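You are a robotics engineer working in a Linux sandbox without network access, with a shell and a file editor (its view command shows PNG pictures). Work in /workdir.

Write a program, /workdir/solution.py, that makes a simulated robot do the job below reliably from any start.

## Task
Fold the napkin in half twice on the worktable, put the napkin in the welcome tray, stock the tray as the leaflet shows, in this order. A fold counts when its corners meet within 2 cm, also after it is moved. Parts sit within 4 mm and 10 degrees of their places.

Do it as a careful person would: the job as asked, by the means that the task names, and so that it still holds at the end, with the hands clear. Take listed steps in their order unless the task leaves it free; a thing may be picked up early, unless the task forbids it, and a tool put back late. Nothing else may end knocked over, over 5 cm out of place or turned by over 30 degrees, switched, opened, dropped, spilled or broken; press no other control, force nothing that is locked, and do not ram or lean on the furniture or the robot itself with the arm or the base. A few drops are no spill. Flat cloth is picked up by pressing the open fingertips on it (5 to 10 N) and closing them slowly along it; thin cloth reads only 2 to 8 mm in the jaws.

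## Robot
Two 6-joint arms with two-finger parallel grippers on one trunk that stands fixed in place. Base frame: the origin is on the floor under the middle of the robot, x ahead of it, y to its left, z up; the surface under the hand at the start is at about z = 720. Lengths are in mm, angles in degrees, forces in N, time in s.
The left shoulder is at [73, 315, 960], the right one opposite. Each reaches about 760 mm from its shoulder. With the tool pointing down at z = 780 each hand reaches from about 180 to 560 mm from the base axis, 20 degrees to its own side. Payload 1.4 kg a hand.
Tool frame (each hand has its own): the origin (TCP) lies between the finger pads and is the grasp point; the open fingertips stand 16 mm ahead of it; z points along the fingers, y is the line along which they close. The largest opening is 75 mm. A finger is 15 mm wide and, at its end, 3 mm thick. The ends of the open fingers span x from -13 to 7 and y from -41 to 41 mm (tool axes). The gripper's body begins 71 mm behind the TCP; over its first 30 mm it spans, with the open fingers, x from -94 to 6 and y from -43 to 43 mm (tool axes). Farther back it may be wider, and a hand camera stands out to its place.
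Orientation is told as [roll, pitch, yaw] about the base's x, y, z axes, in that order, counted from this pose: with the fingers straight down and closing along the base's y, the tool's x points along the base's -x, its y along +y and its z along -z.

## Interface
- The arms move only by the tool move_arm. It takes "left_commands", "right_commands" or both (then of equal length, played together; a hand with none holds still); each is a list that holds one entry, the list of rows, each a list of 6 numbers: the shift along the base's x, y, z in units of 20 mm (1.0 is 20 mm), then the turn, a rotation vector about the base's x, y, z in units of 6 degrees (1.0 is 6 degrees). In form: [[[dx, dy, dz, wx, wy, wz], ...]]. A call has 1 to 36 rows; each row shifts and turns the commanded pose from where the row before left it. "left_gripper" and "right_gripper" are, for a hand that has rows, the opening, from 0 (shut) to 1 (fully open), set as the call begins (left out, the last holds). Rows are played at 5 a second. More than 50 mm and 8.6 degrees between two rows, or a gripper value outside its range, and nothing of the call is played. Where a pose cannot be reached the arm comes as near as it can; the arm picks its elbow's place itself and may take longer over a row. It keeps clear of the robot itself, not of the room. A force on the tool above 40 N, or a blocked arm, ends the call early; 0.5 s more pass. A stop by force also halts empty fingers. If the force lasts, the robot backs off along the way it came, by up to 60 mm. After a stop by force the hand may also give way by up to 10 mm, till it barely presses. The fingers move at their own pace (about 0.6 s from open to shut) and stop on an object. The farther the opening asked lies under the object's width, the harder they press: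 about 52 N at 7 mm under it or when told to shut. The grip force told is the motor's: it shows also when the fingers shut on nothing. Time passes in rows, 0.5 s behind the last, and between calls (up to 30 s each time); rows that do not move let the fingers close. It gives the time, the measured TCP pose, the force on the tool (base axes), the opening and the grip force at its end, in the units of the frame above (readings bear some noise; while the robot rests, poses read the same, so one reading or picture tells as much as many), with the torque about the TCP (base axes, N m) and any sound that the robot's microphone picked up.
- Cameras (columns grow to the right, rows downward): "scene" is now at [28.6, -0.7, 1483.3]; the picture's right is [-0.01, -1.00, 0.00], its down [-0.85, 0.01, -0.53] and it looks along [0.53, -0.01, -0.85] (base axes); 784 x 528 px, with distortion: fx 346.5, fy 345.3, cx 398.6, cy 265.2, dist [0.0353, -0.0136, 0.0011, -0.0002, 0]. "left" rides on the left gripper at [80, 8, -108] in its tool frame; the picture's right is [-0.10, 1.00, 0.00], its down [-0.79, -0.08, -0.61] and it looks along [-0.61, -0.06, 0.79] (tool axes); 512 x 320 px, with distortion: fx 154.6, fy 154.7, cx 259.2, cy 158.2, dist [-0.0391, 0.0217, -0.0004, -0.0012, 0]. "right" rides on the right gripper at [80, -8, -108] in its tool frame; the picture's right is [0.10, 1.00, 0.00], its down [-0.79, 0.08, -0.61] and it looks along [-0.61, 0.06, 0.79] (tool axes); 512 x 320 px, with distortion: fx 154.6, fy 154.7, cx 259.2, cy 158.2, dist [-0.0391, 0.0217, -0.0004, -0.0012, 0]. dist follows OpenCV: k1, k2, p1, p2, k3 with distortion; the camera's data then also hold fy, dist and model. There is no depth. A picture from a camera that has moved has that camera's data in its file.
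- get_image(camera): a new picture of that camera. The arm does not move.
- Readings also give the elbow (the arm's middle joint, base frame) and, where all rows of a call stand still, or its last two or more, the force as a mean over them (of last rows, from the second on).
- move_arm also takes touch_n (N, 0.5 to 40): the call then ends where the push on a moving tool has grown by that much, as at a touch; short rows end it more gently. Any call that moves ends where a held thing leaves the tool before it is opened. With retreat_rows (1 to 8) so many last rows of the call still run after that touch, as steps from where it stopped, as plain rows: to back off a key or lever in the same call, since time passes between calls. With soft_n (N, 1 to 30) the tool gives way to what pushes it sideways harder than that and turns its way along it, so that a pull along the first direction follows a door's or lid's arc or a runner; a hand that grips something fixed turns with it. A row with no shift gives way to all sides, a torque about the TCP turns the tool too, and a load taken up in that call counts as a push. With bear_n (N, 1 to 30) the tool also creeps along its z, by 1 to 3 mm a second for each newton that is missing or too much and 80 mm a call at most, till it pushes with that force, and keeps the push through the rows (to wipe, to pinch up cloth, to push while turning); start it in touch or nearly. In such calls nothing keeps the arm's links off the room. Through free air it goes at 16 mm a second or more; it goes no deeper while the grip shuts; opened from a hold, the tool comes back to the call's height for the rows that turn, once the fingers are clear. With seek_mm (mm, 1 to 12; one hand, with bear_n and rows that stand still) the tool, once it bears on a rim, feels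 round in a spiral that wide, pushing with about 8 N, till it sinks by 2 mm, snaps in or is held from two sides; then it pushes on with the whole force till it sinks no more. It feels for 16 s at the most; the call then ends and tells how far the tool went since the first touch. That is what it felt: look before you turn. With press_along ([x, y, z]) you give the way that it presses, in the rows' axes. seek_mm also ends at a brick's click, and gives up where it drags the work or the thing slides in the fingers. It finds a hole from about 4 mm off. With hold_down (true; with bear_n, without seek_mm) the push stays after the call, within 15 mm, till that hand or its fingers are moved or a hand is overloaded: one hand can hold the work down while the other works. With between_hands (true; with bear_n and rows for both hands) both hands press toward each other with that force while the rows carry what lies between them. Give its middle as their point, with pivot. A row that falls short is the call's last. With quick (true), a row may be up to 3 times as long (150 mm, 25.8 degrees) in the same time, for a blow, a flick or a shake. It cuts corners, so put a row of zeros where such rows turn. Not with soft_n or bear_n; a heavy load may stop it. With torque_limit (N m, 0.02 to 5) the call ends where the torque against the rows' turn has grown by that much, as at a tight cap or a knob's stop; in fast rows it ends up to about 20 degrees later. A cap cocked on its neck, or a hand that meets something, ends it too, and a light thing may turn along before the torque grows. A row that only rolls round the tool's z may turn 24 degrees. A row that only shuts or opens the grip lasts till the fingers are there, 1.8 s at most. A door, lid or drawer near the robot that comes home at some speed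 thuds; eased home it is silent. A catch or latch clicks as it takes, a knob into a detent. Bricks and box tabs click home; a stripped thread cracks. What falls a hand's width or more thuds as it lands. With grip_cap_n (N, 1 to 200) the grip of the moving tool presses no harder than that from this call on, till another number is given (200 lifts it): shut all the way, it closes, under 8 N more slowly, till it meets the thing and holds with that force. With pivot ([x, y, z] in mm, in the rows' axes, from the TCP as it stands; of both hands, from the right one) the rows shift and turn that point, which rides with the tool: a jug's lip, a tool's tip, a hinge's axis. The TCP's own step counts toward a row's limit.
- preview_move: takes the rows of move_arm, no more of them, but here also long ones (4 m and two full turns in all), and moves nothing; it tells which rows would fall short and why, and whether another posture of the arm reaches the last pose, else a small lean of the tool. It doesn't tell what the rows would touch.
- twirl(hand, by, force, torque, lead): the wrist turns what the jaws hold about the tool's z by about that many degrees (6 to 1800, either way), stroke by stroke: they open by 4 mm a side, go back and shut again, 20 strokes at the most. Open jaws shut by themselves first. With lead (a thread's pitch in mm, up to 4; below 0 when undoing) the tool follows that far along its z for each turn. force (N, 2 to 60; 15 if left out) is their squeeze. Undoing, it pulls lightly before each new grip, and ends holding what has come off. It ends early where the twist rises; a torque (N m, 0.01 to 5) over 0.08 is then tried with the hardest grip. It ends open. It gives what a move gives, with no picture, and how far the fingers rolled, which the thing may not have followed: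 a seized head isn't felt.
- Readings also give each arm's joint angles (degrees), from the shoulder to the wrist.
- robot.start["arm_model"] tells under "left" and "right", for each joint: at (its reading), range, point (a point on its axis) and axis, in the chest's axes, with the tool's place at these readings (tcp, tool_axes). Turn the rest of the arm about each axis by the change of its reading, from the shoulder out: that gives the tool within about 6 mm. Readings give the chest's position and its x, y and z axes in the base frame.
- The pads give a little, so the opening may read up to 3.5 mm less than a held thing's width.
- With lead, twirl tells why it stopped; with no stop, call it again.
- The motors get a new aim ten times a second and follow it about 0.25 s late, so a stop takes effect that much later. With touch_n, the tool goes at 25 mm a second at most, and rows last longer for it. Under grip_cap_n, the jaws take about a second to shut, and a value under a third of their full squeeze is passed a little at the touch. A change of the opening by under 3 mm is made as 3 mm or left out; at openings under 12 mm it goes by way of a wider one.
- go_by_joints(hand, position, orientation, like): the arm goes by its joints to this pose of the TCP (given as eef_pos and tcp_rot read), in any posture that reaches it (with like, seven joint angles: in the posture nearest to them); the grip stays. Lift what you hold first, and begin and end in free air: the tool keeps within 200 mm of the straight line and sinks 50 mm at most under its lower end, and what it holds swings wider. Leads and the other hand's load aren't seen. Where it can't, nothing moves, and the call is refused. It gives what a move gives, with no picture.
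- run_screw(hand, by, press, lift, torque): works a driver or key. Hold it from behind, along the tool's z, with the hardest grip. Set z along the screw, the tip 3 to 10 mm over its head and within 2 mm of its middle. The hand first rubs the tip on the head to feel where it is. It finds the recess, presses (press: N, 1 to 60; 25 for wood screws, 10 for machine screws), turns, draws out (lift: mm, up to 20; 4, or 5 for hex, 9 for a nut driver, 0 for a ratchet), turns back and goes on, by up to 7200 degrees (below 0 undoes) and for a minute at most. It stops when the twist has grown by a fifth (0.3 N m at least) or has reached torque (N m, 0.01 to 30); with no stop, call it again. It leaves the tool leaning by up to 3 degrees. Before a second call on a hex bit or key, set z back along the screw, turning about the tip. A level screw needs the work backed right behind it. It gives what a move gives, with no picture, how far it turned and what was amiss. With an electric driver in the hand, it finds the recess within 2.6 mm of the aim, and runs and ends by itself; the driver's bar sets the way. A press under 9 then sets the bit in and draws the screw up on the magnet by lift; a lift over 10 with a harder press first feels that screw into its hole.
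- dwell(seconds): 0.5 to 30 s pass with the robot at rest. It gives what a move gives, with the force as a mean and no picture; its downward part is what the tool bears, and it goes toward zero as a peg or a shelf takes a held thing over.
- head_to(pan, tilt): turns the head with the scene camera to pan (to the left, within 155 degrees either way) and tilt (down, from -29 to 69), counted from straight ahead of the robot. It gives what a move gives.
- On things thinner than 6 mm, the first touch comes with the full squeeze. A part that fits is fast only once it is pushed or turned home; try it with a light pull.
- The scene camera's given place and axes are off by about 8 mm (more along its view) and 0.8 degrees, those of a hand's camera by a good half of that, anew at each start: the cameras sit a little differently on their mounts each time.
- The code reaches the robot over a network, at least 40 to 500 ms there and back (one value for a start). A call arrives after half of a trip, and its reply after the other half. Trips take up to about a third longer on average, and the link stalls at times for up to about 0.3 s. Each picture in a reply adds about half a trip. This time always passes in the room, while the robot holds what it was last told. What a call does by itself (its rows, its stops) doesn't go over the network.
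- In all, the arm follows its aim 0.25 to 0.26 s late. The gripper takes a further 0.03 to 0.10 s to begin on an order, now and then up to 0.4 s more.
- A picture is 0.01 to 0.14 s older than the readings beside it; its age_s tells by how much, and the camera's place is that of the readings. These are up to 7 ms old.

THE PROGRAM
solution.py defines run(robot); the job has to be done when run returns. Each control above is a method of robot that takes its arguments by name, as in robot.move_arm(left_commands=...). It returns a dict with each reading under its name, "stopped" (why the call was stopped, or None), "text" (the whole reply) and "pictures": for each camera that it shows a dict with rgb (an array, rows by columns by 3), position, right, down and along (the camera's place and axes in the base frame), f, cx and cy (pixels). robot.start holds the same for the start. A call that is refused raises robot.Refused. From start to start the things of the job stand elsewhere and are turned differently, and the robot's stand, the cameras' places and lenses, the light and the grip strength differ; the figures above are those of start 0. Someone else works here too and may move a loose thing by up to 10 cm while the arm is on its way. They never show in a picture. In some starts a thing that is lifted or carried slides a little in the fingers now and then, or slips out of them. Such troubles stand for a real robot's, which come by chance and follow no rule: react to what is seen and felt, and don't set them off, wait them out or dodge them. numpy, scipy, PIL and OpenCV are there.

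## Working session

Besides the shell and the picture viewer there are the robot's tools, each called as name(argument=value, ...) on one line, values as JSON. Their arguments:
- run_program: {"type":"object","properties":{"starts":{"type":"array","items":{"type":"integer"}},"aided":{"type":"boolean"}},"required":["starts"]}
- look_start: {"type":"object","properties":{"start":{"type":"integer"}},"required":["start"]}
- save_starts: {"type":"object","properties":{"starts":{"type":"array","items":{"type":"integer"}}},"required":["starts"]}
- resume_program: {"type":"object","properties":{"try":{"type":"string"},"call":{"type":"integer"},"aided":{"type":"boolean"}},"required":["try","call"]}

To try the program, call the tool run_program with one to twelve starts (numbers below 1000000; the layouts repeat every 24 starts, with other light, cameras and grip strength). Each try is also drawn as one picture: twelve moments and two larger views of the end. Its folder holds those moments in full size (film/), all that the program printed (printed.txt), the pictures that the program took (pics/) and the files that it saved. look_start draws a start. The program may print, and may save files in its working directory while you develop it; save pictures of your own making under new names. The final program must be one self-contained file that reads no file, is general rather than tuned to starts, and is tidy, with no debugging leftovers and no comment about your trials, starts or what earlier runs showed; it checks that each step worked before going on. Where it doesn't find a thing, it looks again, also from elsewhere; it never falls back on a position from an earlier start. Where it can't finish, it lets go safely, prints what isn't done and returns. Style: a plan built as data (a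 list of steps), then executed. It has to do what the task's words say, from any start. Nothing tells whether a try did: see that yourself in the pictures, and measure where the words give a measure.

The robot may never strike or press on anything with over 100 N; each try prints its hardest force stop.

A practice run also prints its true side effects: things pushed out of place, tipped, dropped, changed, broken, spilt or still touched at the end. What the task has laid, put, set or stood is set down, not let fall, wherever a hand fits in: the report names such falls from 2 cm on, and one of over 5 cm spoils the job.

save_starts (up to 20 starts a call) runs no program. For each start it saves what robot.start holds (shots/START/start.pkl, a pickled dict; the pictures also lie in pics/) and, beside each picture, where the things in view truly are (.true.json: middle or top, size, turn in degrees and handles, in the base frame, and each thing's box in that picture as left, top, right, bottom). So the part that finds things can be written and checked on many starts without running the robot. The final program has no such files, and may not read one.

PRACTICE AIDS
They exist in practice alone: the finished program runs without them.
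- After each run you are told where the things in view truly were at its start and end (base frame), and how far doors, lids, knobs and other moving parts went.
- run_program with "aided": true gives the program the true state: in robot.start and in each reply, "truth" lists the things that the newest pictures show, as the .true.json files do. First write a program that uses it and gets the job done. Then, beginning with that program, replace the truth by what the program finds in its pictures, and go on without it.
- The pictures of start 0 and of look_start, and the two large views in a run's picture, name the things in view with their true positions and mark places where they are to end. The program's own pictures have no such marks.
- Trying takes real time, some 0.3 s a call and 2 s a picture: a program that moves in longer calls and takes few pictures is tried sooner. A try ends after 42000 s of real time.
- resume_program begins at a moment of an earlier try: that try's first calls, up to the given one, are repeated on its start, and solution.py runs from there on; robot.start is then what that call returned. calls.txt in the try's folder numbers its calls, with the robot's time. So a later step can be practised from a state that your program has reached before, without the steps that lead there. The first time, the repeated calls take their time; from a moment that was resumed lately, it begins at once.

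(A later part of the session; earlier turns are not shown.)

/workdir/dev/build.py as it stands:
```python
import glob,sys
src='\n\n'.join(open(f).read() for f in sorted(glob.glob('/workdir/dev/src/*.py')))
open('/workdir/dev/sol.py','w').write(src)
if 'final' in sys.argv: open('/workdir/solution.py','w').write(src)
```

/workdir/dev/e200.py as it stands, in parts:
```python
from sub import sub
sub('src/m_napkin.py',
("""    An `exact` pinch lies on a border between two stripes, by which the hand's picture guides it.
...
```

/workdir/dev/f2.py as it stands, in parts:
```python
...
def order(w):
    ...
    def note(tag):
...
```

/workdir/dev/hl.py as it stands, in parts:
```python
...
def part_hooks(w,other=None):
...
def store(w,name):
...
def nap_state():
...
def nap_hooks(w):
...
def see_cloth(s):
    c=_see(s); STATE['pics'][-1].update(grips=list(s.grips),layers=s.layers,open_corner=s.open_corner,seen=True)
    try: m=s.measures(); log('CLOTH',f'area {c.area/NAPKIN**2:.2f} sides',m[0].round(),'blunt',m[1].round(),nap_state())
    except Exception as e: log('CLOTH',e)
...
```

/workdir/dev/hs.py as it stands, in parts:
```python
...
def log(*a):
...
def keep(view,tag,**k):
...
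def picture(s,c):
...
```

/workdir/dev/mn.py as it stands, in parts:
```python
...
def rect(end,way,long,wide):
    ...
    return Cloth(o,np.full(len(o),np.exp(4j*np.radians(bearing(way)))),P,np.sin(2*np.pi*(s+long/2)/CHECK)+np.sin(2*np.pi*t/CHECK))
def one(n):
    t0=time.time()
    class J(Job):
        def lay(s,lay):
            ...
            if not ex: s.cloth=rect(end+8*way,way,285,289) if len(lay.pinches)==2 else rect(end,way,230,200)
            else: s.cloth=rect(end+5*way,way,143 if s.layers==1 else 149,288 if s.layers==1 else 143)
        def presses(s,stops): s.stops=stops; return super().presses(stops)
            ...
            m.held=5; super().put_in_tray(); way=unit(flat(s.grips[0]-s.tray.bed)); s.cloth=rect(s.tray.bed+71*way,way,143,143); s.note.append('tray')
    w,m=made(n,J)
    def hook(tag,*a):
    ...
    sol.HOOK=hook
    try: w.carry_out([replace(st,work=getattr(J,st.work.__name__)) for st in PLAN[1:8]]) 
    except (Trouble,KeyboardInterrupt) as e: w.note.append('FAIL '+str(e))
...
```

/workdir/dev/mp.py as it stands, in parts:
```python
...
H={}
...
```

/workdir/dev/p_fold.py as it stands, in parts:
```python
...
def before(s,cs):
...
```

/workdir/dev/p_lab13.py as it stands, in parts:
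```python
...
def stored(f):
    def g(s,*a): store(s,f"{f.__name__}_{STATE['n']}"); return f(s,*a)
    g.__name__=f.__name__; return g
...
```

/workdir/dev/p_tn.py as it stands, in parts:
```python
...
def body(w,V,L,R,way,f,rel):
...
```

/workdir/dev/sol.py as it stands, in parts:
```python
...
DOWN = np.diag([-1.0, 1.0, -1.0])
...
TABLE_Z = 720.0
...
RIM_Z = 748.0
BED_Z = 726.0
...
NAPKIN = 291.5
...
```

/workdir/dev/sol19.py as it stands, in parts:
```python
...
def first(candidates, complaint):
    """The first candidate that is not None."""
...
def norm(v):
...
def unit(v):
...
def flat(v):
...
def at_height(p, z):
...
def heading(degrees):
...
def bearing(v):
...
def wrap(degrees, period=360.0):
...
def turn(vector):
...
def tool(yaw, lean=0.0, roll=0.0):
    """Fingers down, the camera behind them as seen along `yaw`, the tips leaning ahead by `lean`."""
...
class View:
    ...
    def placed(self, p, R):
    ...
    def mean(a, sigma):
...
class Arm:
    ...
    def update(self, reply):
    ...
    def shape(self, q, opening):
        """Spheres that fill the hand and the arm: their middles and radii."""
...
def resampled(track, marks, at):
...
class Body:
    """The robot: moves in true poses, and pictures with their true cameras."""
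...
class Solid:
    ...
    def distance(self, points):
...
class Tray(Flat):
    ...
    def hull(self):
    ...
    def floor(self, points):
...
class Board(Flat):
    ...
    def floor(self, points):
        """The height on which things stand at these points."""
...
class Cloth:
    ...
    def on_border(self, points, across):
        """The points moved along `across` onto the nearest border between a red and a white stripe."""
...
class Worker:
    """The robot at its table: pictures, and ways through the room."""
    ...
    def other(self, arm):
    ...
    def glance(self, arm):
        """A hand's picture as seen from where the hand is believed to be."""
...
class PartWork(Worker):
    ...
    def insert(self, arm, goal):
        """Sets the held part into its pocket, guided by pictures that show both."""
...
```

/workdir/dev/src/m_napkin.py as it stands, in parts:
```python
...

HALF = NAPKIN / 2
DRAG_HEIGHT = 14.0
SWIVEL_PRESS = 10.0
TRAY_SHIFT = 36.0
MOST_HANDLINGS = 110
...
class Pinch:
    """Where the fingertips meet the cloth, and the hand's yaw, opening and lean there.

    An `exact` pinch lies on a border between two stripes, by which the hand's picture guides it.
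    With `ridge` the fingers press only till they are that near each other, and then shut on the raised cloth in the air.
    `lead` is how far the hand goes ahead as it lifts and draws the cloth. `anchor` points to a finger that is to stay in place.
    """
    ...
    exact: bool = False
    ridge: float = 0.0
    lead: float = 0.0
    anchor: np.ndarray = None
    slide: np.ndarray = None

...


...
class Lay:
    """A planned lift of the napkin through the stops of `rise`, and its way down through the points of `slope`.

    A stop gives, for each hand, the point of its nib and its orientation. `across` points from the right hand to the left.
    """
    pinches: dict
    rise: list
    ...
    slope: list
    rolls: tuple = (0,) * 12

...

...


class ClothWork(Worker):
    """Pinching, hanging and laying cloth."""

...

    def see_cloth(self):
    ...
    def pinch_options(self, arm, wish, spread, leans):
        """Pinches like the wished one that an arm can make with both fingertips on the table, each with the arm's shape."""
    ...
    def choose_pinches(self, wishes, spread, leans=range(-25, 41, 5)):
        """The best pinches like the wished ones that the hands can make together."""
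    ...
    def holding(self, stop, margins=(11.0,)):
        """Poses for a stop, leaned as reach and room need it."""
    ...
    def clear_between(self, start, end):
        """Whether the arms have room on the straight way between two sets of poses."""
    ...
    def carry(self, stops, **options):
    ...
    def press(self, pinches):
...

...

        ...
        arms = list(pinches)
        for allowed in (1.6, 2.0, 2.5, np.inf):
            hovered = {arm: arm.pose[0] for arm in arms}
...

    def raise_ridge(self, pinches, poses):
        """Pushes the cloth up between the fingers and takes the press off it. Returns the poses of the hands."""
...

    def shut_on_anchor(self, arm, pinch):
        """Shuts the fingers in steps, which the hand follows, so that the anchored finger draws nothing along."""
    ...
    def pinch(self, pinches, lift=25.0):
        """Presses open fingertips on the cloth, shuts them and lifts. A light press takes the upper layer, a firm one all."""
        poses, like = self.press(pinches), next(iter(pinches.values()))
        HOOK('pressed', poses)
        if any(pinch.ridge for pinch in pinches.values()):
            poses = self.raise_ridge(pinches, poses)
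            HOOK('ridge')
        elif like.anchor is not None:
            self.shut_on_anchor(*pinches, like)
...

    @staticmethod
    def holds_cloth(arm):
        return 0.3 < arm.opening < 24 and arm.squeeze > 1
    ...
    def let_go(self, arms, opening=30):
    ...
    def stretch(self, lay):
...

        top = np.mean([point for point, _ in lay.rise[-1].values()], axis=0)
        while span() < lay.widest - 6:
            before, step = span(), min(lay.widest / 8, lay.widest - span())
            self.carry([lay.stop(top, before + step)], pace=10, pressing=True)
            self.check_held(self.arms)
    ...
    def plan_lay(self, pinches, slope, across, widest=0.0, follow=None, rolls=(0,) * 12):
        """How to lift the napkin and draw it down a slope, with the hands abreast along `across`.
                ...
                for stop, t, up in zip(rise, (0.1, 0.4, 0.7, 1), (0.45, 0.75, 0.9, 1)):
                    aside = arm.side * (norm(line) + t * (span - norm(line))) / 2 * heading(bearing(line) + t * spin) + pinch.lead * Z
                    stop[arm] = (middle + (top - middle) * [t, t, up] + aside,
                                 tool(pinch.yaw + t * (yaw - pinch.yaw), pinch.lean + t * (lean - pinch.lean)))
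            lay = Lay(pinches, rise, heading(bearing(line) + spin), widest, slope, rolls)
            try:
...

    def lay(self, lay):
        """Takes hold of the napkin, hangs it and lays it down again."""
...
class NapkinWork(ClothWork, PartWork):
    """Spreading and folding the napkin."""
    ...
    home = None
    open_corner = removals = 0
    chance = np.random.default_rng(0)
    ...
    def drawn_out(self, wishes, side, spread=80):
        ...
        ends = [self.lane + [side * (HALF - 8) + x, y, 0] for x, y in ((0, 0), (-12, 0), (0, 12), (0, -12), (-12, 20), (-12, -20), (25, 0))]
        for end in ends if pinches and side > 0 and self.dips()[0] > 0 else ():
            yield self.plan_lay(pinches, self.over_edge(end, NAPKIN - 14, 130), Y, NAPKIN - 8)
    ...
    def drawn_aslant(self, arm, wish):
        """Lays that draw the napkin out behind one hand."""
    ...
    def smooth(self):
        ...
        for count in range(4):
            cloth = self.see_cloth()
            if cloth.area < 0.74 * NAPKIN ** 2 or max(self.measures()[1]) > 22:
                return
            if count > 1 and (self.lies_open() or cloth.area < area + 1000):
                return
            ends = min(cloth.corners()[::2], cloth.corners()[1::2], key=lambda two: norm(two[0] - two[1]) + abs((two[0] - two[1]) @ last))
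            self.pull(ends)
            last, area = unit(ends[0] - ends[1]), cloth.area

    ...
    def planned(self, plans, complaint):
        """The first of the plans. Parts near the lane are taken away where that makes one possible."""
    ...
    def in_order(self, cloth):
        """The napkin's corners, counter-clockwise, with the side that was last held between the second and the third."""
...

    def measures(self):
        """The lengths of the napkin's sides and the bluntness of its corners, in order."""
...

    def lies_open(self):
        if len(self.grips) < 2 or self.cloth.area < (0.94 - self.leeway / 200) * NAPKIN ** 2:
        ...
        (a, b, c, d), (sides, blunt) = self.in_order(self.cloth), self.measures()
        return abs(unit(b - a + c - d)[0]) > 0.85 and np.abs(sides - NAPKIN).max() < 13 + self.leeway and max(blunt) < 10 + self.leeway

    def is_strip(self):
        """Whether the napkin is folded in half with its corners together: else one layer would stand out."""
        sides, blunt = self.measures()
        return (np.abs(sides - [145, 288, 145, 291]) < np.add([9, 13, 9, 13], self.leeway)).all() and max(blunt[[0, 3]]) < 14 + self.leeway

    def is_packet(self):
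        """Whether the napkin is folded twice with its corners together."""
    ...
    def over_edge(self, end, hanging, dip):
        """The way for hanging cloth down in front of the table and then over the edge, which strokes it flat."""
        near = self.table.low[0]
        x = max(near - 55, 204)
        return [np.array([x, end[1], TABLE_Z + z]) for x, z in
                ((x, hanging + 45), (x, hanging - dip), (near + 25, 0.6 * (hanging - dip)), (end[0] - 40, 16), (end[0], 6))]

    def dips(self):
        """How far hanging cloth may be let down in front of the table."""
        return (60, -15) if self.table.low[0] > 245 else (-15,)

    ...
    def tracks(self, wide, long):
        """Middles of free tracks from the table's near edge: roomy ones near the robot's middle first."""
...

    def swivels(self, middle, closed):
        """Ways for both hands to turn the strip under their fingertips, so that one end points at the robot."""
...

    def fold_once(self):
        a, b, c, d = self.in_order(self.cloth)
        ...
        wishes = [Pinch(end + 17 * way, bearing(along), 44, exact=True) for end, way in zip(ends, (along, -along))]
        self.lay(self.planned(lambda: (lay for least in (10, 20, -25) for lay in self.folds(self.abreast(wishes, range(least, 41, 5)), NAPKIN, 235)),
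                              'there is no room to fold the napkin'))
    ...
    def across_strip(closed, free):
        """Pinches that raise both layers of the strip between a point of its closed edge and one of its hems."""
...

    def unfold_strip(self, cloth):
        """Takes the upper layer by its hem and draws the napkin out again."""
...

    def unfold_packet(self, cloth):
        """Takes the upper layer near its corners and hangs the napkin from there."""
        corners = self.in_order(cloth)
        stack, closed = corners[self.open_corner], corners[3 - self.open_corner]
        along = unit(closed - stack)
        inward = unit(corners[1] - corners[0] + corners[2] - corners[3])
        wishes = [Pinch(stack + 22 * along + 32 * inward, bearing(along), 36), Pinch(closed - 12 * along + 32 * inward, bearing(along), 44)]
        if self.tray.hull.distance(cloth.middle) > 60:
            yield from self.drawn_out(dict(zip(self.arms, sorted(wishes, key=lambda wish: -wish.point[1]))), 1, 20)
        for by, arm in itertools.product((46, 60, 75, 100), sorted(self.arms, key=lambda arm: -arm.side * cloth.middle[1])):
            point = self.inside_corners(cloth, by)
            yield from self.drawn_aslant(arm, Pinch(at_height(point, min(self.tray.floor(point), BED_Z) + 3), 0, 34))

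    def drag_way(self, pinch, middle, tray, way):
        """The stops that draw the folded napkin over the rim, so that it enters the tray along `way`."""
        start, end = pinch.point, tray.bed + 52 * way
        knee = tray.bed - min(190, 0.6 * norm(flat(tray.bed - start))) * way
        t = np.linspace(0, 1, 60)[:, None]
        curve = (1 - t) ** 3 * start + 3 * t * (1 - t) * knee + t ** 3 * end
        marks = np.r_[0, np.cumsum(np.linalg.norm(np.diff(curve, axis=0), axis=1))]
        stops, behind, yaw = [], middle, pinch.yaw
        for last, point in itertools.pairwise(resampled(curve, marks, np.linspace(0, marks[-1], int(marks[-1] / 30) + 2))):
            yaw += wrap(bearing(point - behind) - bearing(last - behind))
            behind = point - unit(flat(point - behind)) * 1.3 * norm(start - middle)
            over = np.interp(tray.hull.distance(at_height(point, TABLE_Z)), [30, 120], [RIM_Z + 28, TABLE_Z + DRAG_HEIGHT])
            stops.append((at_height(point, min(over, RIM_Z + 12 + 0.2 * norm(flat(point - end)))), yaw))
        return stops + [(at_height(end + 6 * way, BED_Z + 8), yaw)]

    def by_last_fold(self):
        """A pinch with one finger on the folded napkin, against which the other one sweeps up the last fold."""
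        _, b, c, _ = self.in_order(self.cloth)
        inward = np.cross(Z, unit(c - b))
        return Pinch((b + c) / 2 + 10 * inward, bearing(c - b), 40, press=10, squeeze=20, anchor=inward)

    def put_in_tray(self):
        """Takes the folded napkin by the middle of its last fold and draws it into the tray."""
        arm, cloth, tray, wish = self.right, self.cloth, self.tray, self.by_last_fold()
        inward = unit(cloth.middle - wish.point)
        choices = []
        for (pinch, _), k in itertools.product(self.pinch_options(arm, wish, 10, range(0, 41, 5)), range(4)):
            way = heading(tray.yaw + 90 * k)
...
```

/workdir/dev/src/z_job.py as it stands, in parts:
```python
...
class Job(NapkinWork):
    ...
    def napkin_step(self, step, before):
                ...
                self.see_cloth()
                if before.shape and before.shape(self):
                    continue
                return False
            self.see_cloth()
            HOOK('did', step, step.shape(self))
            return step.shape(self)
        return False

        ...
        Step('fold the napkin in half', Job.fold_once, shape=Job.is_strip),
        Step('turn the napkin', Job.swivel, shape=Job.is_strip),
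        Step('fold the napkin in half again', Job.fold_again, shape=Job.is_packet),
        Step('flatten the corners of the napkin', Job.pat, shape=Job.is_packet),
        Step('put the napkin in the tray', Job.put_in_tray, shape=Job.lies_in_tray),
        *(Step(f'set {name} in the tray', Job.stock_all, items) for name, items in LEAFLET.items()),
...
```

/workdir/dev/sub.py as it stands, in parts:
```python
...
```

```bash
cd /workdir/dev; python - <<'E'
from sub import sub
f='src/m_napkin.py'
s=open(f).read()
def cut(a,b,new=''):
    global s
    i=s.index(a); j=s.index(b,i) if b else len(s); s=s[:i]+new+s[j:]
cut("    def raise_ridge(","    def shut_on_anchor(")
cut("    def swivels(","    def fold_once(")
cut("    @staticmethod\n    def across_strip(","    def unfold_strip(",'''    def tipped_lay(self, arm, pinch, slope, rolls, last_lean):
        """How one hand lifts the strip, tips it till its corners hang lowest, and turns it to lay it down a slope."""
        top, yaw, lean = at_height(pinch.point - 90 * heading(pinch.yaw), slope[0][2]), -90 * arm.side, min(pinch.lean + 40, 60)
        rise = [{arm: (pinch.point + (top - pinch.point) * [t, t, up], tool(pinch.yaw, pinch.lean + tip * (lean - pinch.lean)))}
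                for t, up, tip in ((0.15, 0.3, 0.4), (0.5, 0.55, 0.8), (1, 0.9, 1))]
        rise += [{arm: (top + t * (slope[0] - top), tool(pinch.yaw + t * (yaw - pinch.yaw), lean))} for t in (1 / 3, 2 / 3, 1)]
        leans = np.minimum(lean, [90, 90, last_lean + 10, last_lean, last_lean])
        turns = [turn(np.radians(roll) * Y) @ tool(yaw, to) @ tool(yaw, lean).T for roll, to in zip(rolls, leans)]
        lay = Lay({arm: pinch}, rise, Y, 0.0, slope, turns)
        return lay if self.can_lay(lay, 0.0) else None

    def second_folds(self, wish):
        """Lays that take the strip by the middle of its closed edge, so that all four corners hang together below the hand."""
        options = [(arm, pinch) for arm in self.arms for pinch, _ in self.pinch_options(arm, wish, 0, range(0, 41, 5))[:1]]
        for dip, (arm, pinch) in itertools.product(self.dips(90), sorted(options, key=lambda option: (option[1].lean, option[0].side))):
            for last_lean, y, rolls in itertools.product((40, 30), self.tracks(DIAGONAL, 245)[:8], ((0, 0, 0, 20, 20), (15, 20, 15, 20, 20))):
                way = self.over_edge(np.array([self.table.low[0] + 245, y, TABLE_Z]), DIAGONAL - 10, dip)
                yield self.tipped_lay(arm, pinch, way, rolls, last_lean)

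    def fold_again(self):
        _, b, c, _ = self.in_order(self.cloth)
        middle, outward = self.cloth.on_border([(b + c) / 2], unit(c - b))[0], np.cross(unit(c - b), Z)
        HOOK('note', ('snap', round(norm(middle - (b + c) / 2), 1)))
        wish = Pinch(middle - 19 * outward, bearing(outward), 44, press=10, exact=True)
        self.lay(self.planned(functools.partial(self.second_folds, wish), 'there is no room to fold the napkin again'))
        self.layers = 4

''')
cut("    def unfold_packet(",None,'''    def unfold_packet(self, cloth):
        """Takes the upper layer near its corner and hangs the napkin from there."""
        corner = self.from_tip(cloth)[2]
        for by, arm in itertools.product((46, 60, 75, 100), sorted(self.arms, key=lambda arm: -arm.side * cloth.middle[1])):
            point = corner + by * unit(cloth.middle - corner)
            yield from self.drawn_aslant(arm, Pinch(at_height(point, min(self.tray.floor(point), BED_Z) + 3), 0, 34))

    def by_tip(self):
        """A pinch with one finger on the folded napkin, against which the other one sweeps up the tip where the folds meet."""
        tip = self.from_tip(self.cloth)[0]
        inward = unit(self.cloth.middle - tip)
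        point = tip + 14 * inward
        return Pinch(at_height(point, min(self.tray.floor(point), BED_Z)), bearing(inward) + 90, 52, press=10, squeeze=20, anchor=inward)

    def drag_way(self, pinch, way):
        """The points through which the folded napkin is drawn into the tray along `way`, each with how far it has turned there."""
        tray, start, lying, t = self.tray, pinch.point, way, np.linspace(0, 1, 60)[:, None]
        for _ in range(3):
            end = tray.bed + 80 * lying
            knee = end - min(270, 0.7 * norm(flat(end - start))) * way
            curve = (1 - t) ** 3 * start + 3 * t * (1 - t) * knee + t ** 3 * end
            marks = np.r_[0, np.cumsum(np.linalg.norm(np.diff(curve, axis=0), axis=1))]
            stops, lying = [], -pinch.anchor
            for last, point in itertools.pairwise(resampled(curve, marks, np.linspace(0, marks[-1], int(marks[-1] / 30) + 2))):
                lying = unit(flat(point - last) + TRAIL * lying)
                over = np.interp(tray.hull.distance(at_height(point, TABLE_Z)), [30, 120], [RIM_Z + 28, TABLE_Z + DRAG_HEIGHT])
                stops.append((at_height(point, min(over, RIM_Z + 12 + 0.2 * norm(flat(point - end)))), wrap(bearing(lying) - bearing(-pinch.anchor))))
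        return stops + [(at_height(end + 6 * lying, BED_Z + 8), stops[-1][1])]

    def drags(self, arm):
        """Pinches of the folded napkin with the stops that take it into the tray. Short ones that leave it square come first."""
        choices = []
        for (pinch, _), veer in itertools.product(self.pinch_options(arm, self.by_tip(), 10, range(0, 41, 5)), range(-60, 61, 10)):
            stops = self.drag_way(pinch, heading(bearing(self.tray.bed - self.cloth.middle - 40 * pinch.anchor) + veer))
            askew = wrap(bearing(pinch.anchor) + stops[-1][1] - self.tray.yaw - 45, 90)
            choices.append((pinch.cost + (veer / 50) ** 2 + (askew / 10) ** 2 + (stops[-1][1] / 80) ** 2, pinch, stops))
        for _, pinch, stops in sorted(choices, key=lambda choice: choice[0]):
            axis = heading(bearing(pinch.anchor) + stops[-1][1] - 90)
            for follow, roll in itertools.product((1.0, 0.7), (20, 0)):
                plan = [{arm: (point, turn(np.radians(roll) * max(0, (i + 4 - len(stops)) / 3) * axis)
                               @ tool(pinch.yaw + follow * spin, pinch.lean * max(1 - i / 4, 0)))}
                        for i, (point, spin) in enumerate(stops)]
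                if self.can_hold(plan[::-1], 7.0):
                    yield {arm: pinch}, plan

    def put_in_tray(self):
        """Takes the folded napkin by its tip and draws it over the rim."""
        pinches, plan = first(self.drags(self.right), 'the tray is out of reach')
        HOOK('plan', pinches)
        self.handlings += 1
        try:
            self.pinch(pinches, DRAG_HEIGHT)
            self.carry(plan, pace=14, loaded=True)
            HOOK('down')
        finally:
            self.let_go(list(pinches), 26)
''')
cut("            lay = Lay(pinches, rise, heading(bearing(line) + spin)","    def lay(self, lay)",'''            lay = Lay(pinches, rise, heading(bearing(line) + spin), widest, slope, [turn(np.radians(roll) * Y) for roll in rolls])
            if self.can_lay(lay, span):
                return lay
        return None

    def can_hold(self, stops, margin=11.0):
        try:
            return all(self.holding(stop, (margin,)) for stop in stops)
        except Trouble:
            return False

    def can_lay(self, lay, span):
        stops = [stop for apart in {span, lay.widest} for stop in lay.descent(apart)[::-1] + [lay.stop(lay.top, apart)]]
        return self.can_hold(stops + lay.rise) and all(self.clear_between(a, b) for a, b in itertools.pairwise(map(self.holding, lay.descent(span))))

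''')
cut("    rolls: tuple = (0,) * 12","class ClothWork",'''    turns: list

    @property
    def top(self):
        return np.mean([point for point, _ in self.rise[-1].values()], axis=0)

    def stop(self, middle, span, turned=np.eye(3)):
        return {arm: (middle + arm.side * span / 2 * self.across, turned @ R) for arm, (_, R) in self.rise[-1].items()}

    def descent(self, span):
        return [self.stop(point, span, turned) for point, turned in zip(self.slope, self.turns)]


''')
cut("    def measures(","    def lies_open(",'''    def from_tip(self, cloth):
        """The napkin's corners, counter-clockwise, from the one that was last held."""
        corners = cloth.corners()
        return np.roll(corners, -np.linalg.norm(corners - np.mean(self.grips or corners[:1], axis=0), axis=1).argmin(), axis=0)

    def measures(self, order=in_order):
        """The lengths of the napkin's sides and the bluntness of its corners."""
        corners = order(self, self.cloth)
        return (np.linalg.norm(np.roll(corners, -1, axis=0) - corners, axis=1),
                np.linalg.norm(corners[:, None] - self.cloth.outline, axis=-1).min(1))

''')
open(f,'w').write(s)
sub(f,("SWIVEL_PRESS = 10.0\n","TRAIL = 140.0\n"),("HALF = NAPKIN / 2\n","HALF = NAPKIN / 2\nDIAGONAL = math.sqrt(2) * HALF\n"),
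("""    With `ridge` the fingers press only till they are that near each other, and then shut on the raised cloth in the air.
    `lead` is how far the hand goes ahead as it lifts and draws the cloth. `anchor`""","    `anchor`"),
("    ridge: float = 0.0\n    lead: float = 0.0\n",""),
("`across` points from the right hand to the left.\n","`across` points from the right hand to the left.\n    `turns` tell how the hands are turned at each point of the slope.\n"),
("""        if any(pinch.ridge for pinch in pinches.values()):
            poses = self.raise_ridge(pinches, poses)
            HOOK('ridge')
        elif like.anchor""","        if like.anchor"),
("shuts them and lifts. A light press takes the upper layer, a firm one all.","shuts them and lifts."),
("(1.6, 2.0, 2.5, np.inf)","(3.0, 3.5, 4.0, np.inf)"),
("""        top = np.mean([point for point, _ in lay.rise[-1].values()], axis=0)
        while""","        while"),("lay.stop(top, before + step)","lay.stop(lay.top, before + step)"),
(" + pinch.lead * Z",""),
("""        sides, blunt = self.measures()
        return (np.abs(sides - [151, 142, 151, 147]) < 8.5 + self.leeway).all() and blunt[self.open_corner] < 12 + self.leeway""",
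"""        sides, blunt = self.measures(NapkinWork.from_tip)
        return np.abs(sides - 149).max() < 11 + self.leeway and blunt[2] < 12 + self.leeway"""),
("""    def dips(self):""","    def dips(self, most=60):"),("return (60, -15) if","return (*range(most, 59, -30), -15) if"),
("NAPKIN, 235))","NAPKIN, 205))"))
sub('src/z_job.py',("        Step('turn the napkin', Job.swivel, shape=Job.is_strip),\n",""),("        Step('flatten the corners of the napkin', Job.pat, shape=Job.is_packet),\n",""))
s=open('mn.py').read()
a=s.index("            else: s.cloth=rect(end+5"); b=s.index("    w,m=made")
s=s[:a]+'''            elif s.layers==1: s.cloth=rect(end+5*way,way,143,288)
            else:
                (a,p),=lay.pinches.items(); s.cloth=diamond(end,heading(10*a.side)); H=[s.holding(q)[a][1] for q in lay.descent(0)]; s.note.append(f'{a.name} lean {p.lean} dip {lay.slope[1][2]:.0f} '+str([ypl(R).round().astype(int).tolist() for R in H[1::3]]))
        def put_in_tray(s):
            m.held=5; P,plan=next(s.drags(s.right),(None,None)); super().put_in_tray(); way=unit(flat(s.grips[0]-s.tray.bed)); s.cloth=diamond(s.tray.bed+80*way,way); p=P[s.right]; s.note.append(f'tray lean {p.lean} way {bearing(way):.0f} askew {wrap(bearing(way)-s.tray.yaw-45,90):.0f}')
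'''+s[b:].replace('PLAN[1:8]','PLAN[1:6]')
s=s.replace("def one(n)","def diamond(end,way): u=heading(bearing(way)+45); return rect(end-80*way+74*u,u,148,148)\ndef ypl(R): a=Rotation.from_matrix(R@DOWN.T).as_euler('xyz',degrees=True); return np.array([a[2],-a[1],a[0]])\ndef one(n)")
open('mn.py','w').write(s)
E
python build.py; grep -n "^def first" -A8 src/*.py; time python mn.py | sed -E 's/ +/ /g' | cut -c1-330
```

```text
src/a_geometry.py:32:def first(candidates, complaint):
src/a_geometry.py-33-    """The first candidate that is not None."""
src/a_geometry.py-34-    for candidate in candidates:
src/a_geometry.py-35-        if candidate is not None:
src/a_geometry.py-36-            return candidate
src/a_geometry.py-37-    raise Trouble(complaint)
src/a_geometry.py-38-
src/a_geometry.py-39-
src/a_geometry.py-40-def norm(v):
0: cpu 12 lay2@[577. 52.] | lay2e@[476. 35.] | lay1e@[516. 0.] | left lean 5 dip 826 [[-86, 36, -6], [-80, 44, -16]] | tray lean 35 way -58 askew 0 gap 18 ['body', 'finger', array([530., 51., 846.]), 'lay:2691', 'pinch:2615', 'move:722', 'follow:710'] room -6 (left finger vs 7@[473. 321. 724.] nib [531. 237. 724.] in ['park', 't
1: cpu 13 shift[-46. 13.] r564 | lay2@[571. -44.] | lay2e@[470. -45.] | lay1e@[510. -5.] | right lean 0 dip 826 [[87, 31, 5], [80, 44, 16]] | tray lean 20 way -55 askew -10 gap 18 ['finger', 'cam', array([468., -53., 953.]), 'approach:2547', 'travel:1724', 'go_over:1737', 'follow:710'] room -6 (left finger vs 7@[465. 225. 724.] 
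2: cpu 17 lay2@[615. 88.] | lay2e@[515. 60.] | lay1e@[555. 90.] | left lean 10 dip 826 [[-90, 50, 0], [-85, 46, -9]] | !the tray is out of reach | !the tray is out of reach | !the tray is out of reach | lay1@[600. 191.] | lay2@[615. 88.] | lay2e@[515. 60.] | lay1e@[555. 90.] | left lean 10 dip 826 [[-90, 50, 0], [-85, 46, -9]] |
3: cpu 13 lay2@[562. 4.] | lay2e@[461. -5.] | lay1e@[501. 0.] | right lean 5 dip 826 [[84, 22, 11], [80, 45, 16]] | tray lean 20 way -95 askew 6 gap 33 room 0 (right finger vs 4@[ 474. -253. 734.] nib [ 518. -187. 711.] in ['smooth', 'pull', 'lift_off', 'move']) j3 35 short 0 t 234
4: cpu 13 shift[-22. 34.] r555 | lay2@[630. -40.] | lay2e@[529. -45.] | lay1e@[569. -75.] | right lean 15 dip 826 [[90, 55, 0], [90, 48, 2]] | tray lean 30 way -69 askew 0 gap 39 room -13 (left finger vs 11@[556. 181. 753.] nib [565. 160. 695.] in ['park', 'travel', 'go_over', 'move']) j3 38 short 0 t 264
5: cpu 13 lay2@[568. 20.] | lay2e@[467. 5.] | lay1e@[507. 15.] | right lean 5 dip 826 [[84, 26, 9], [80, 45, 17]] | tray lean 25 way -46 askew -1 gap 27 ['finger', 'body', array([524., 41., 854.]), 'lay:2691', 'pinch:2615', 'move:722', 'follow:710'] room -6 (right finger vs 5@[ 490. -178. 734.] nib [ 521. -168. 700.] in ['smooth
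6: cpu 20 shift[ 11. -44.] r487 | apric~:l-40>S c3 | lay2@[623. 48.] | lay2e@[523. 35.] | lay1e@[563. 0.] | left lean 15 dip 826 [[-90, 55, 0], [-94, 42, 2]] | !the tray is out of reach | !the tray is out of reach | !the tray is out of reach | lay1@[608. -55.] | lay2@[348. 48.] | lay2e@[523. 35.] | lay1e@[563. 0.] | left lean 15
7: cpu 16 shift[-70. 117.] r649 | apric~:l-33>S c6 3s | lay2@[ 628. -108.] | lay2e@[528. -95.] | lay1e@[568. -85.] | right lean 10 dip 826 [[90, 50, 0], [90, 48, 2]] | tray lean 30 way -125 askew 2 gap 24 ['finger', 'finger', array([ 557., -117., 818.]), 'pinch:2607', 'press:2583', 'move:722', 'follow:710'] room -16 (left finger
8: cpu 13 shift[-28. 100.] r577 | lay2@[568. -88.] | lay2e@[467. -85.] | lay1e@[507. -45.] | right lean 0 dip 826 [[85, 27, 8], [77, 41, 21]] | tray lean 15 way -65 askew -1 gap 28 ['finger', 'body', array([ 506., -103., 854.]), 'lay:2691', 'pinch:2615', 'move:722', 'follow:710'] room -7 (left finger vs 7@[462. 179. 724.] nib [5
9: cpu 16 shift[-43. 14.] r566 | cup~:l-30>S c4 3s | lay2@[622. -84.] | lay2e@[521. -80.] | lay1e@[561. -85.] | right lean 10 dip 826 [[90, 50, 0], [90, 48, 2]] | tray lean 25 way -62 askew -1 gap 27 ['finger', 'body', array([ 545., -116., 844.]), 'pinch:2607', 'press:2569', 'approach:2552', 'hover:2559'] room -14 (left finger v
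10: cpu 13 lay2@[621. 0.] | lay2e@[521. 0.] | lay1e@[561. 0.] | right lean 20 dip 826 [[90, 60, 0], [94, 43, -2]] | tray lean 40 way -54 askew -2 gap 25 ['body', 'finger', array([536., 3., 839.]), 'lay:2691', 'pinch:2615', 'move:722', 'follow:710'] room 2 (left finger vs 7@[513. 288. 724.] nib [564. 189. 689.] in ['smooth', 'pul
11: cpu 15 shift[ 1. -42.] r481 | apric~:l-40>S c3 | lay2@[566. -24.] | lay2e@[465. -35.] | lay1e@[505. 0.] | right lean 0 dip 826 [[85, 22, 9], [80, 44, 16]] | tray lean 20 way -44 askew -7 gap 37 room -11 (right finger vs 6@[ 455. -289. 729.] nib [ 521. -212. 712.] in ['smooth', 'pull', 'lift_off', 'move']) j3 35 short 0 t 301
12: cpu 16 shift[ -2. -41.] r538 | lay2@[346. 108.] | lay2e@[521. 95.] | lay1e@[561. 90.] | left lean 5 dip 826 [[-90, 45, 0], [-90, 48, -2]] | !the tray is out of reach | !the tray is out of reach | !the tray is out of reach | lay1@[607. 211.] | lay2@[622. 108.] | lay2e@[521. 95.] | lay1e@[561. 90.] | left lean 5 dip 826 [[-90,
13: cpu 13 shift[-20. -77.] r536 | lay2@[562. 4.] | lay2e@[462. 0.] | lay1e@[502. 0.] | right lean 5 dip 826 [[84, 22, 11], [80, 45, 16]] | tray lean 20 way -48 askew -3 gap 38 room -7 (right finger vs 5@[ 471. -194. 734.] nib [ 518. -182. 704.] in ['smooth', 'pull', 'lift_off', 'move']) j3 39 short 0 t 264
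14: cpu 13 lay2@[558. 0.] | lay2e@[420. 0.] | lay1e@[460. 0.] | right lean 0 dip 931 [[90, 40, 0], [74, 37, 25]] | tray lean 10 way -55 askew 2 gap 23 ['cam', 'finger', array([397., 89., 874.]), 'lay:2691', 'pinch:2615', 'move:722', 'follow:710'] room -1 (right cam vs 0@[-57. 0. 736.] nib [ 262. -160. 693.] in ['spread', 'smooth
15: cpu 13 shift[-45. 3.] r540 | lay2@[618. -44.] | lay2e@[518. -60.] | lay1e@[558. -15.] | right lean 10 dip 826 [[90, 50, 0], [94, 42, -3]] | tray lean 35 way -53 askew -4 gap 26 ['body', 'finger', array([539., -62., 927.]), 'approach:2547', 'travel:1724', 'go_over:1737', 'follow:710'] room -9 (left finger vs 10@[562. 183. 753
16: cpu 13 lay2@[558. 0.] | lay2e@[420. 0.] | lay1e@[460. 0.] | right lean 0 dip 931 [[90, 40, 0], [74, 37, 25]] | tray lean 10 way -34 askew -3 gap 36 room -1 (left cam vs 0@[-57. 0. 736.] nib [262. 160. 693.] in ['spread', 'smooth', 'pull', 'move']) j3 40 short 0 t 238
17: cpu 13 apric:l0>S c0 | lay2@[560. 120.] | lay2e@[459. 115.] | lay1e@[499. 75.] | left lean 0 dip 826 [[-84, 23, -12], [-77, 40, -21]] | tray lean 35 way -52 askew -5 gap 29 ['body', 'finger', array([531., 111., 827.]), 'pinch:2607', 'press:2583', 'move:722', 'follow:710'] room -10 (right finger vs 6@[ 473. -135. 729.] nib [5
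18: cpu 14 lay2@[562. 64.] | lay2e@[461. 30.] | lay1e@[501. 0.] | left lean 0 dip 826 [[-85, 17, -11], [-80, 45, -16]] | tray lean 25 way -41 askew -10 gap 33 room -10 (right finger vs 6@[ 432. -223. 729.] nib [ 514. -133. 702.] in ['smooth', 'pull', 'lift_off', 'move']) j3 35 short 0 t 242
20: cpu 15 shift[-132. -32.] r544 | cranb~:r46>S c16 | lay2@[622. -88.] | lay2e@[521. -80.] | lay1e@[561. -85.] | right lean 10 dip 826 [[90, 50, 0], [90, 48, 2]] | tray lean 25 way -57 askew -9 gap 25 ['finger', 'body', array([ 548., -114., 829.]), 'pinch:2607', 'press:2583', 'move:722', 'follow:710'] room -12 (left finger vs 1
21: cpu 13 shift[-20. -34.] r557 | lay2@[571. 60.] | lay2e@[471. 30.] | lay1e@[511. 0.] | left lean 0 dip 826 [[-87, 31, -5], [-80, 44, -16]] | tray lean 30 way -51 askew -12 gap 34 room -9 (right finger vs 6@[ 574. -252. 729.] nib [ 521. -138. 700.] in ['smooth', 'pull', 'lift_off', 'move']) j3 39 short 0 t 264
22: cpu 15 shift[-45. 14.] r612 | lay2@[617. 0.] | lay2e@[517. 0.] | lay1e@[557. 0.] | right lean 15 dip 826 [[90, 55, 0], [94, 43, -2]] | tray lean 35 way -59 askew -5 gap 26 ['finger', 'finger', array([555., -2., 854.]), 'lay:2691', 'pinch:2615', 'move:722', 'follow:710'] room -7 (left finger vs 7@[510. 276. 724.] nib [561. 19
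23: cpu 14 lay2@[572. 0.] | lay2e@[471. 0.] | lay1e@[511. 0.] | right lean 5 dip 826 [[85, 31, 8], [80, 44, 16]] | tray lean 20 way -56 askew 3 gap 20 ['body', 'finger', array([515., -5., 845.]), 'lay:2691', 'pinch:2615', 'move:722', 'follow:710'] room -6 (left finger vs 7@[465. 274. 724.] nib [525. 190. 708.] in ['smooth', 'pul
real	2m47.898s
user	5m18.742s
sys	0m4.024s
```

```bash
cd /workdir/dev; python - <<'E'
from sub import sub
f='src/m_napkin.py'
sub(f,("def dips(self, most=60):","def dips(self):"),("return (*range(most, 59, -30), -15) if","return (60, -15) if"),("self.dips(90)","self.dips()"),
("self.tracks(DIAGONAL, 245)[:8]","self.tracks(DIAGONAL - 35, 190)[:8]"),
("np.array([self.table.low[0] + 245, y, TABLE_Z]), DIAGONAL - 10, dip)","np.array([far, y, TABLE_Z]), DIAGONAL - 16, dip)"),
("        for dip, (arm, pinch) in itertools","        far = np.clip(490, self.table.low[0] + 215, self.table.low[0] + 250)\n        for dip, (arm, pinch) in itertools"),
("key=lambda option: (option[1].lean, option[0].side))","key=lambda option: option[1].lean + 6 * option[0].side)"),
("self.by_tip(), 10, range(0, 41, 5))","self.by_tip(), 20, range(0, 46, 5))"),("NAPKIN, 205))","NAPKIN, 195))"))
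E
python build.py; time python mn.py 0 2 3 6 10 12 14 17 18 21 | sed -E 's/ +/ /g; s/ gap .*//' | cut -c1-300
```

```text
0: cpu 16 lay2@[577. 52.] | lay2e@[466. 35.] | lay1e@[490. 45.] | right lean 10 dip 850 [[88, 45, 3], [79, 45, 17]] | tray lean 25 way -58 askew 1
2: cpu 17 lay2@[615. 88.] | lay2e@[505. 30.] | lay1e@[525. -30.] | right lean 20 dip 850 [[90, 60, 0], [86, 37, 9]] | tray lean 20 way -64 askew 3
3: cpu 17 lay2@[562. 4.] | lay2e@[451. -5.] | lay1e@[490. 0.] | right lean 0 dip 850 [[86, 26, 7], [77, 41, 21]] | tray lean 15 way -93 askew 7
6: cpu 18 shift[ 11. -44.] r487 | apric~:l-40>S c3 | lay2@[623. 48.] | lay2e@[513. 35.] | lay1e@[533. 0.] | right lean 20 dip 850 [[90, 60, 0], [90, 41, 4]] | tray lean 30 way -101 askew 3
10: cpu 15 lay2@[621. 0.] | lay2e@[511. 0.] | lay1e@[531. -15.] | right lean 15 dip 850 [[90, 55, 0], [84, 47, 10]] | tray lean 25 way -56 askew -4
12: cpu 13 shift[ -2. -41.] r538 | lay2@[346. 108.] | lay2e@[511. 95.] | lay1e@[531. 35.] | left lean 5 dip 850 [[-90, 45, 0], [-84, 47, -10]] | tray lean 40 way -45 askew -8
14: cpu 15 lay2@[558. 0.] | lay2e@[410. 0.] | lay1e@[465. 0.] | right lean 0 dip 925 [[90, 40, 0], [74, 37, 25]] | tray lean 10 way -55 askew 1
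17: cpu 14 apric:l0>S c0 | lay2@[560. 120.] | lay2e@[449. 115.] | lay1e@[490. 55.] | left lean 0 dip 850 [[-85, 27, -8], [-77, 41, -21]] | tray lean 35 way -50 askew -3
18: cpu 17 lay2@[562. 64.] | lay2e@[451. 30.] | lay1e@[490. 45.] | right lean 5 dip 850 [[85, 26, 8], [79, 45, 17]] | tray lean 25 way -43 askew -12
21: cpu 16 shift[-20. -34.] r557 | lay2@[571. 60.] | lay2e@[461. 30.] | lay1e@[490. 45.] | right lean 10 dip 850 [[86, 41, 5], [79, 45, 17]] | tray lean 25 way -51 askew -12
real	1m20.264s
user	2m31.185s
sys	0m2.375s
```

```bash
cd /workdir/dev; python - <<'E'
from sub import sub
f='src/m_napkin.py'
sub(f,("""        x = max(near - 55, 204)
""","""        x, onto = max(near - 55, 204), (near + 25, 0.6 * (hanging - dip)) if dip > 0 else (near + 80, 0.75 * hanging)
"""),("(near + 25, 0.6 * (hanging - dip)), (end[0] - 40","onto, (end[0] - 40"),("max(blunt) < 10 + self.leeway","max(blunt) < 10 + self.leeway / 3"),
("    open_corner = removals = 0","    removals = 0"))
sub('src/z_job.py',("""                if before.shape and before.shape(self):
                    continue
                return False
            self.see_cloth()
            HOOK('did', step, step.shape(self))
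            return step.shape(self)
        return False""","""            else:
                self.see_cloth()
                HOOK('did', step, step.shape(self))
                if step.shape(self):
                    return True
            if not (before.shape and before.shape(self)):
                break
        return False"""))
sub('hl.py',("open_corner=s.open_corner,",""),("m=s.measures(); log","m=s.measures(*[NapkinWork.from_tip]*(s.layers==4)); log"))
E
python build.py
cat > p_lab14.py <<'E'
import sys; sys.path.insert(0,'/workdir/dev')
from hl import *
import hs
LIMIT=3000
class Late(BaseException): pass
_o=Worker.observe
def observe(s):
    if time.time()-STATE['t0']>LIMIT: raise Late
    _o(s)
Worker.observe=observe
_c=Body.picture
def pic(s,c):
    if time.time()-STATE['t0']>LIMIT+200: raise Late
    return _c(s,c)
Body.picture=pic
def stored(f):
    def g(s,*a): store(s,f"{f.__name__}_{STATE['n']}"); return f(s,*a)
    g.__name__=f.__name__; return g
def stage_hooks(w,other):
    def hook(tag,*a):
        other(tag,*a); P=list(STATE.get('P',{}).values())
        if tag=='hang' and w.layers>1 and (P[0].exact or P[0].anchor is not None) or tag in('lifted',) and P[0].squeeze<30:
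            keep(w.body.picture('scene').placed(w.head.p,w.head.R),'stage',stage=tag,layers=w.layers,pinches=P,poses=[x.pose for x in STATE['P']],openings=[x.opening for x in STATE['P']])
            log('  STAGE',w.layers,tag,nap_state(),[x.opening for x in STATE['P']])
            if tag in('lifted',): keep(w.glance(*STATE['P']),'hstage',stage=tag)
    return hook
_i=Job.__init__
def init(s,robot): _i(s,robot); part_hooks(s,stage_hooks(s,nap_hooks(s)))
Job.__init__=init
def rehangs(w):
    P=w.choose_pinches({w.right:w.by_tip()},10,range(0,46,5)); far=np.clip(490,w.table.low[0]+215,w.table.low[0]+250)
    for dip,y,rolls in itertools.product(w.dips(),w.tracks(170,190)[:8],((0,0,0,20,20),(15,20,15,20,20))) if P else ():
        yield w.plan_lay(P,w.over_edge(np.array([far,y,TABLE_Z]),180,dip),Y,0.,1.0,rolls)
def fold_again(w):
    Job.fold_again(w); w.see_cloth()
    if not w.is_packet() and w.measures()[0].max()<190:
        STATE['pics'][-1].update(what='fold_again',ok=False); log('DID first False',nap_state()); w.lay(first(rehangs(w),'no rehang'))
@guarded
def run(robot):
    w=Job(robot)
    try: w.carry_out([replace(st,work=stored(fold_again if st.work is Job.fold_again else st.work)) if st.shape else st for st in PLAN]); log('END')
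    except Late: log('LATE')
E
printf "import sys; sys.path.insert(0,'/workdir/dev')\nfrom p_lab14 import run\n" > ../solution.py; python -c "import p_lab14"; python mn.py 14 16 | sed -E 's/ +/ /g; s/ gap .*//' | cut -c1-300; sed -n 14,40p src/z_job.py; df -h /workdir | tail -1
```

```text
14: cpu 17 lay2@[558. 0.] | lay2e@[410. 0.] | lay1e@[465. 0.] | right lean 0 dip 925 [[90, 40, 0], [74, 37, 25]] | tray lean 10 way -55 askew 1
16: cpu 17 lay2@[558. 0.] | lay2e@[410. 0.] | lay1e@[465. 0.] | right lean 0 dip 925 [[90, 40, 0], [74, 37, 25]] | tray lean 10 way -35 askew -4
    """Carries out a plan."""

    def napkin_step(self, step, before):
        """Tells whether a step on the napkin worked. It is tried again while the napkin keeps the shape from the step before."""
        for _ in range(3):
            grips = self.grips
            try:
                step.work(self)
            except Trouble as trouble:
                HOOK('trouble', trouble)
                self.grips = grips
                self.handlings += 1
                self.see_cloth()
            else:
                self.see_cloth()
                HOOK('did', step, step.shape(self))
                if step.shape(self):
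                    return True
            if not (before.shape and before.shape(self)):
                break
        return False

    def carry_out(self, plan):
        """Does the steps in their order. `done` counts those that hold."""
        self.done = 0
        while self.done < len(plan):
            step = plan[self.done]
/dev/vda        252G   23G   59G  28% /
```

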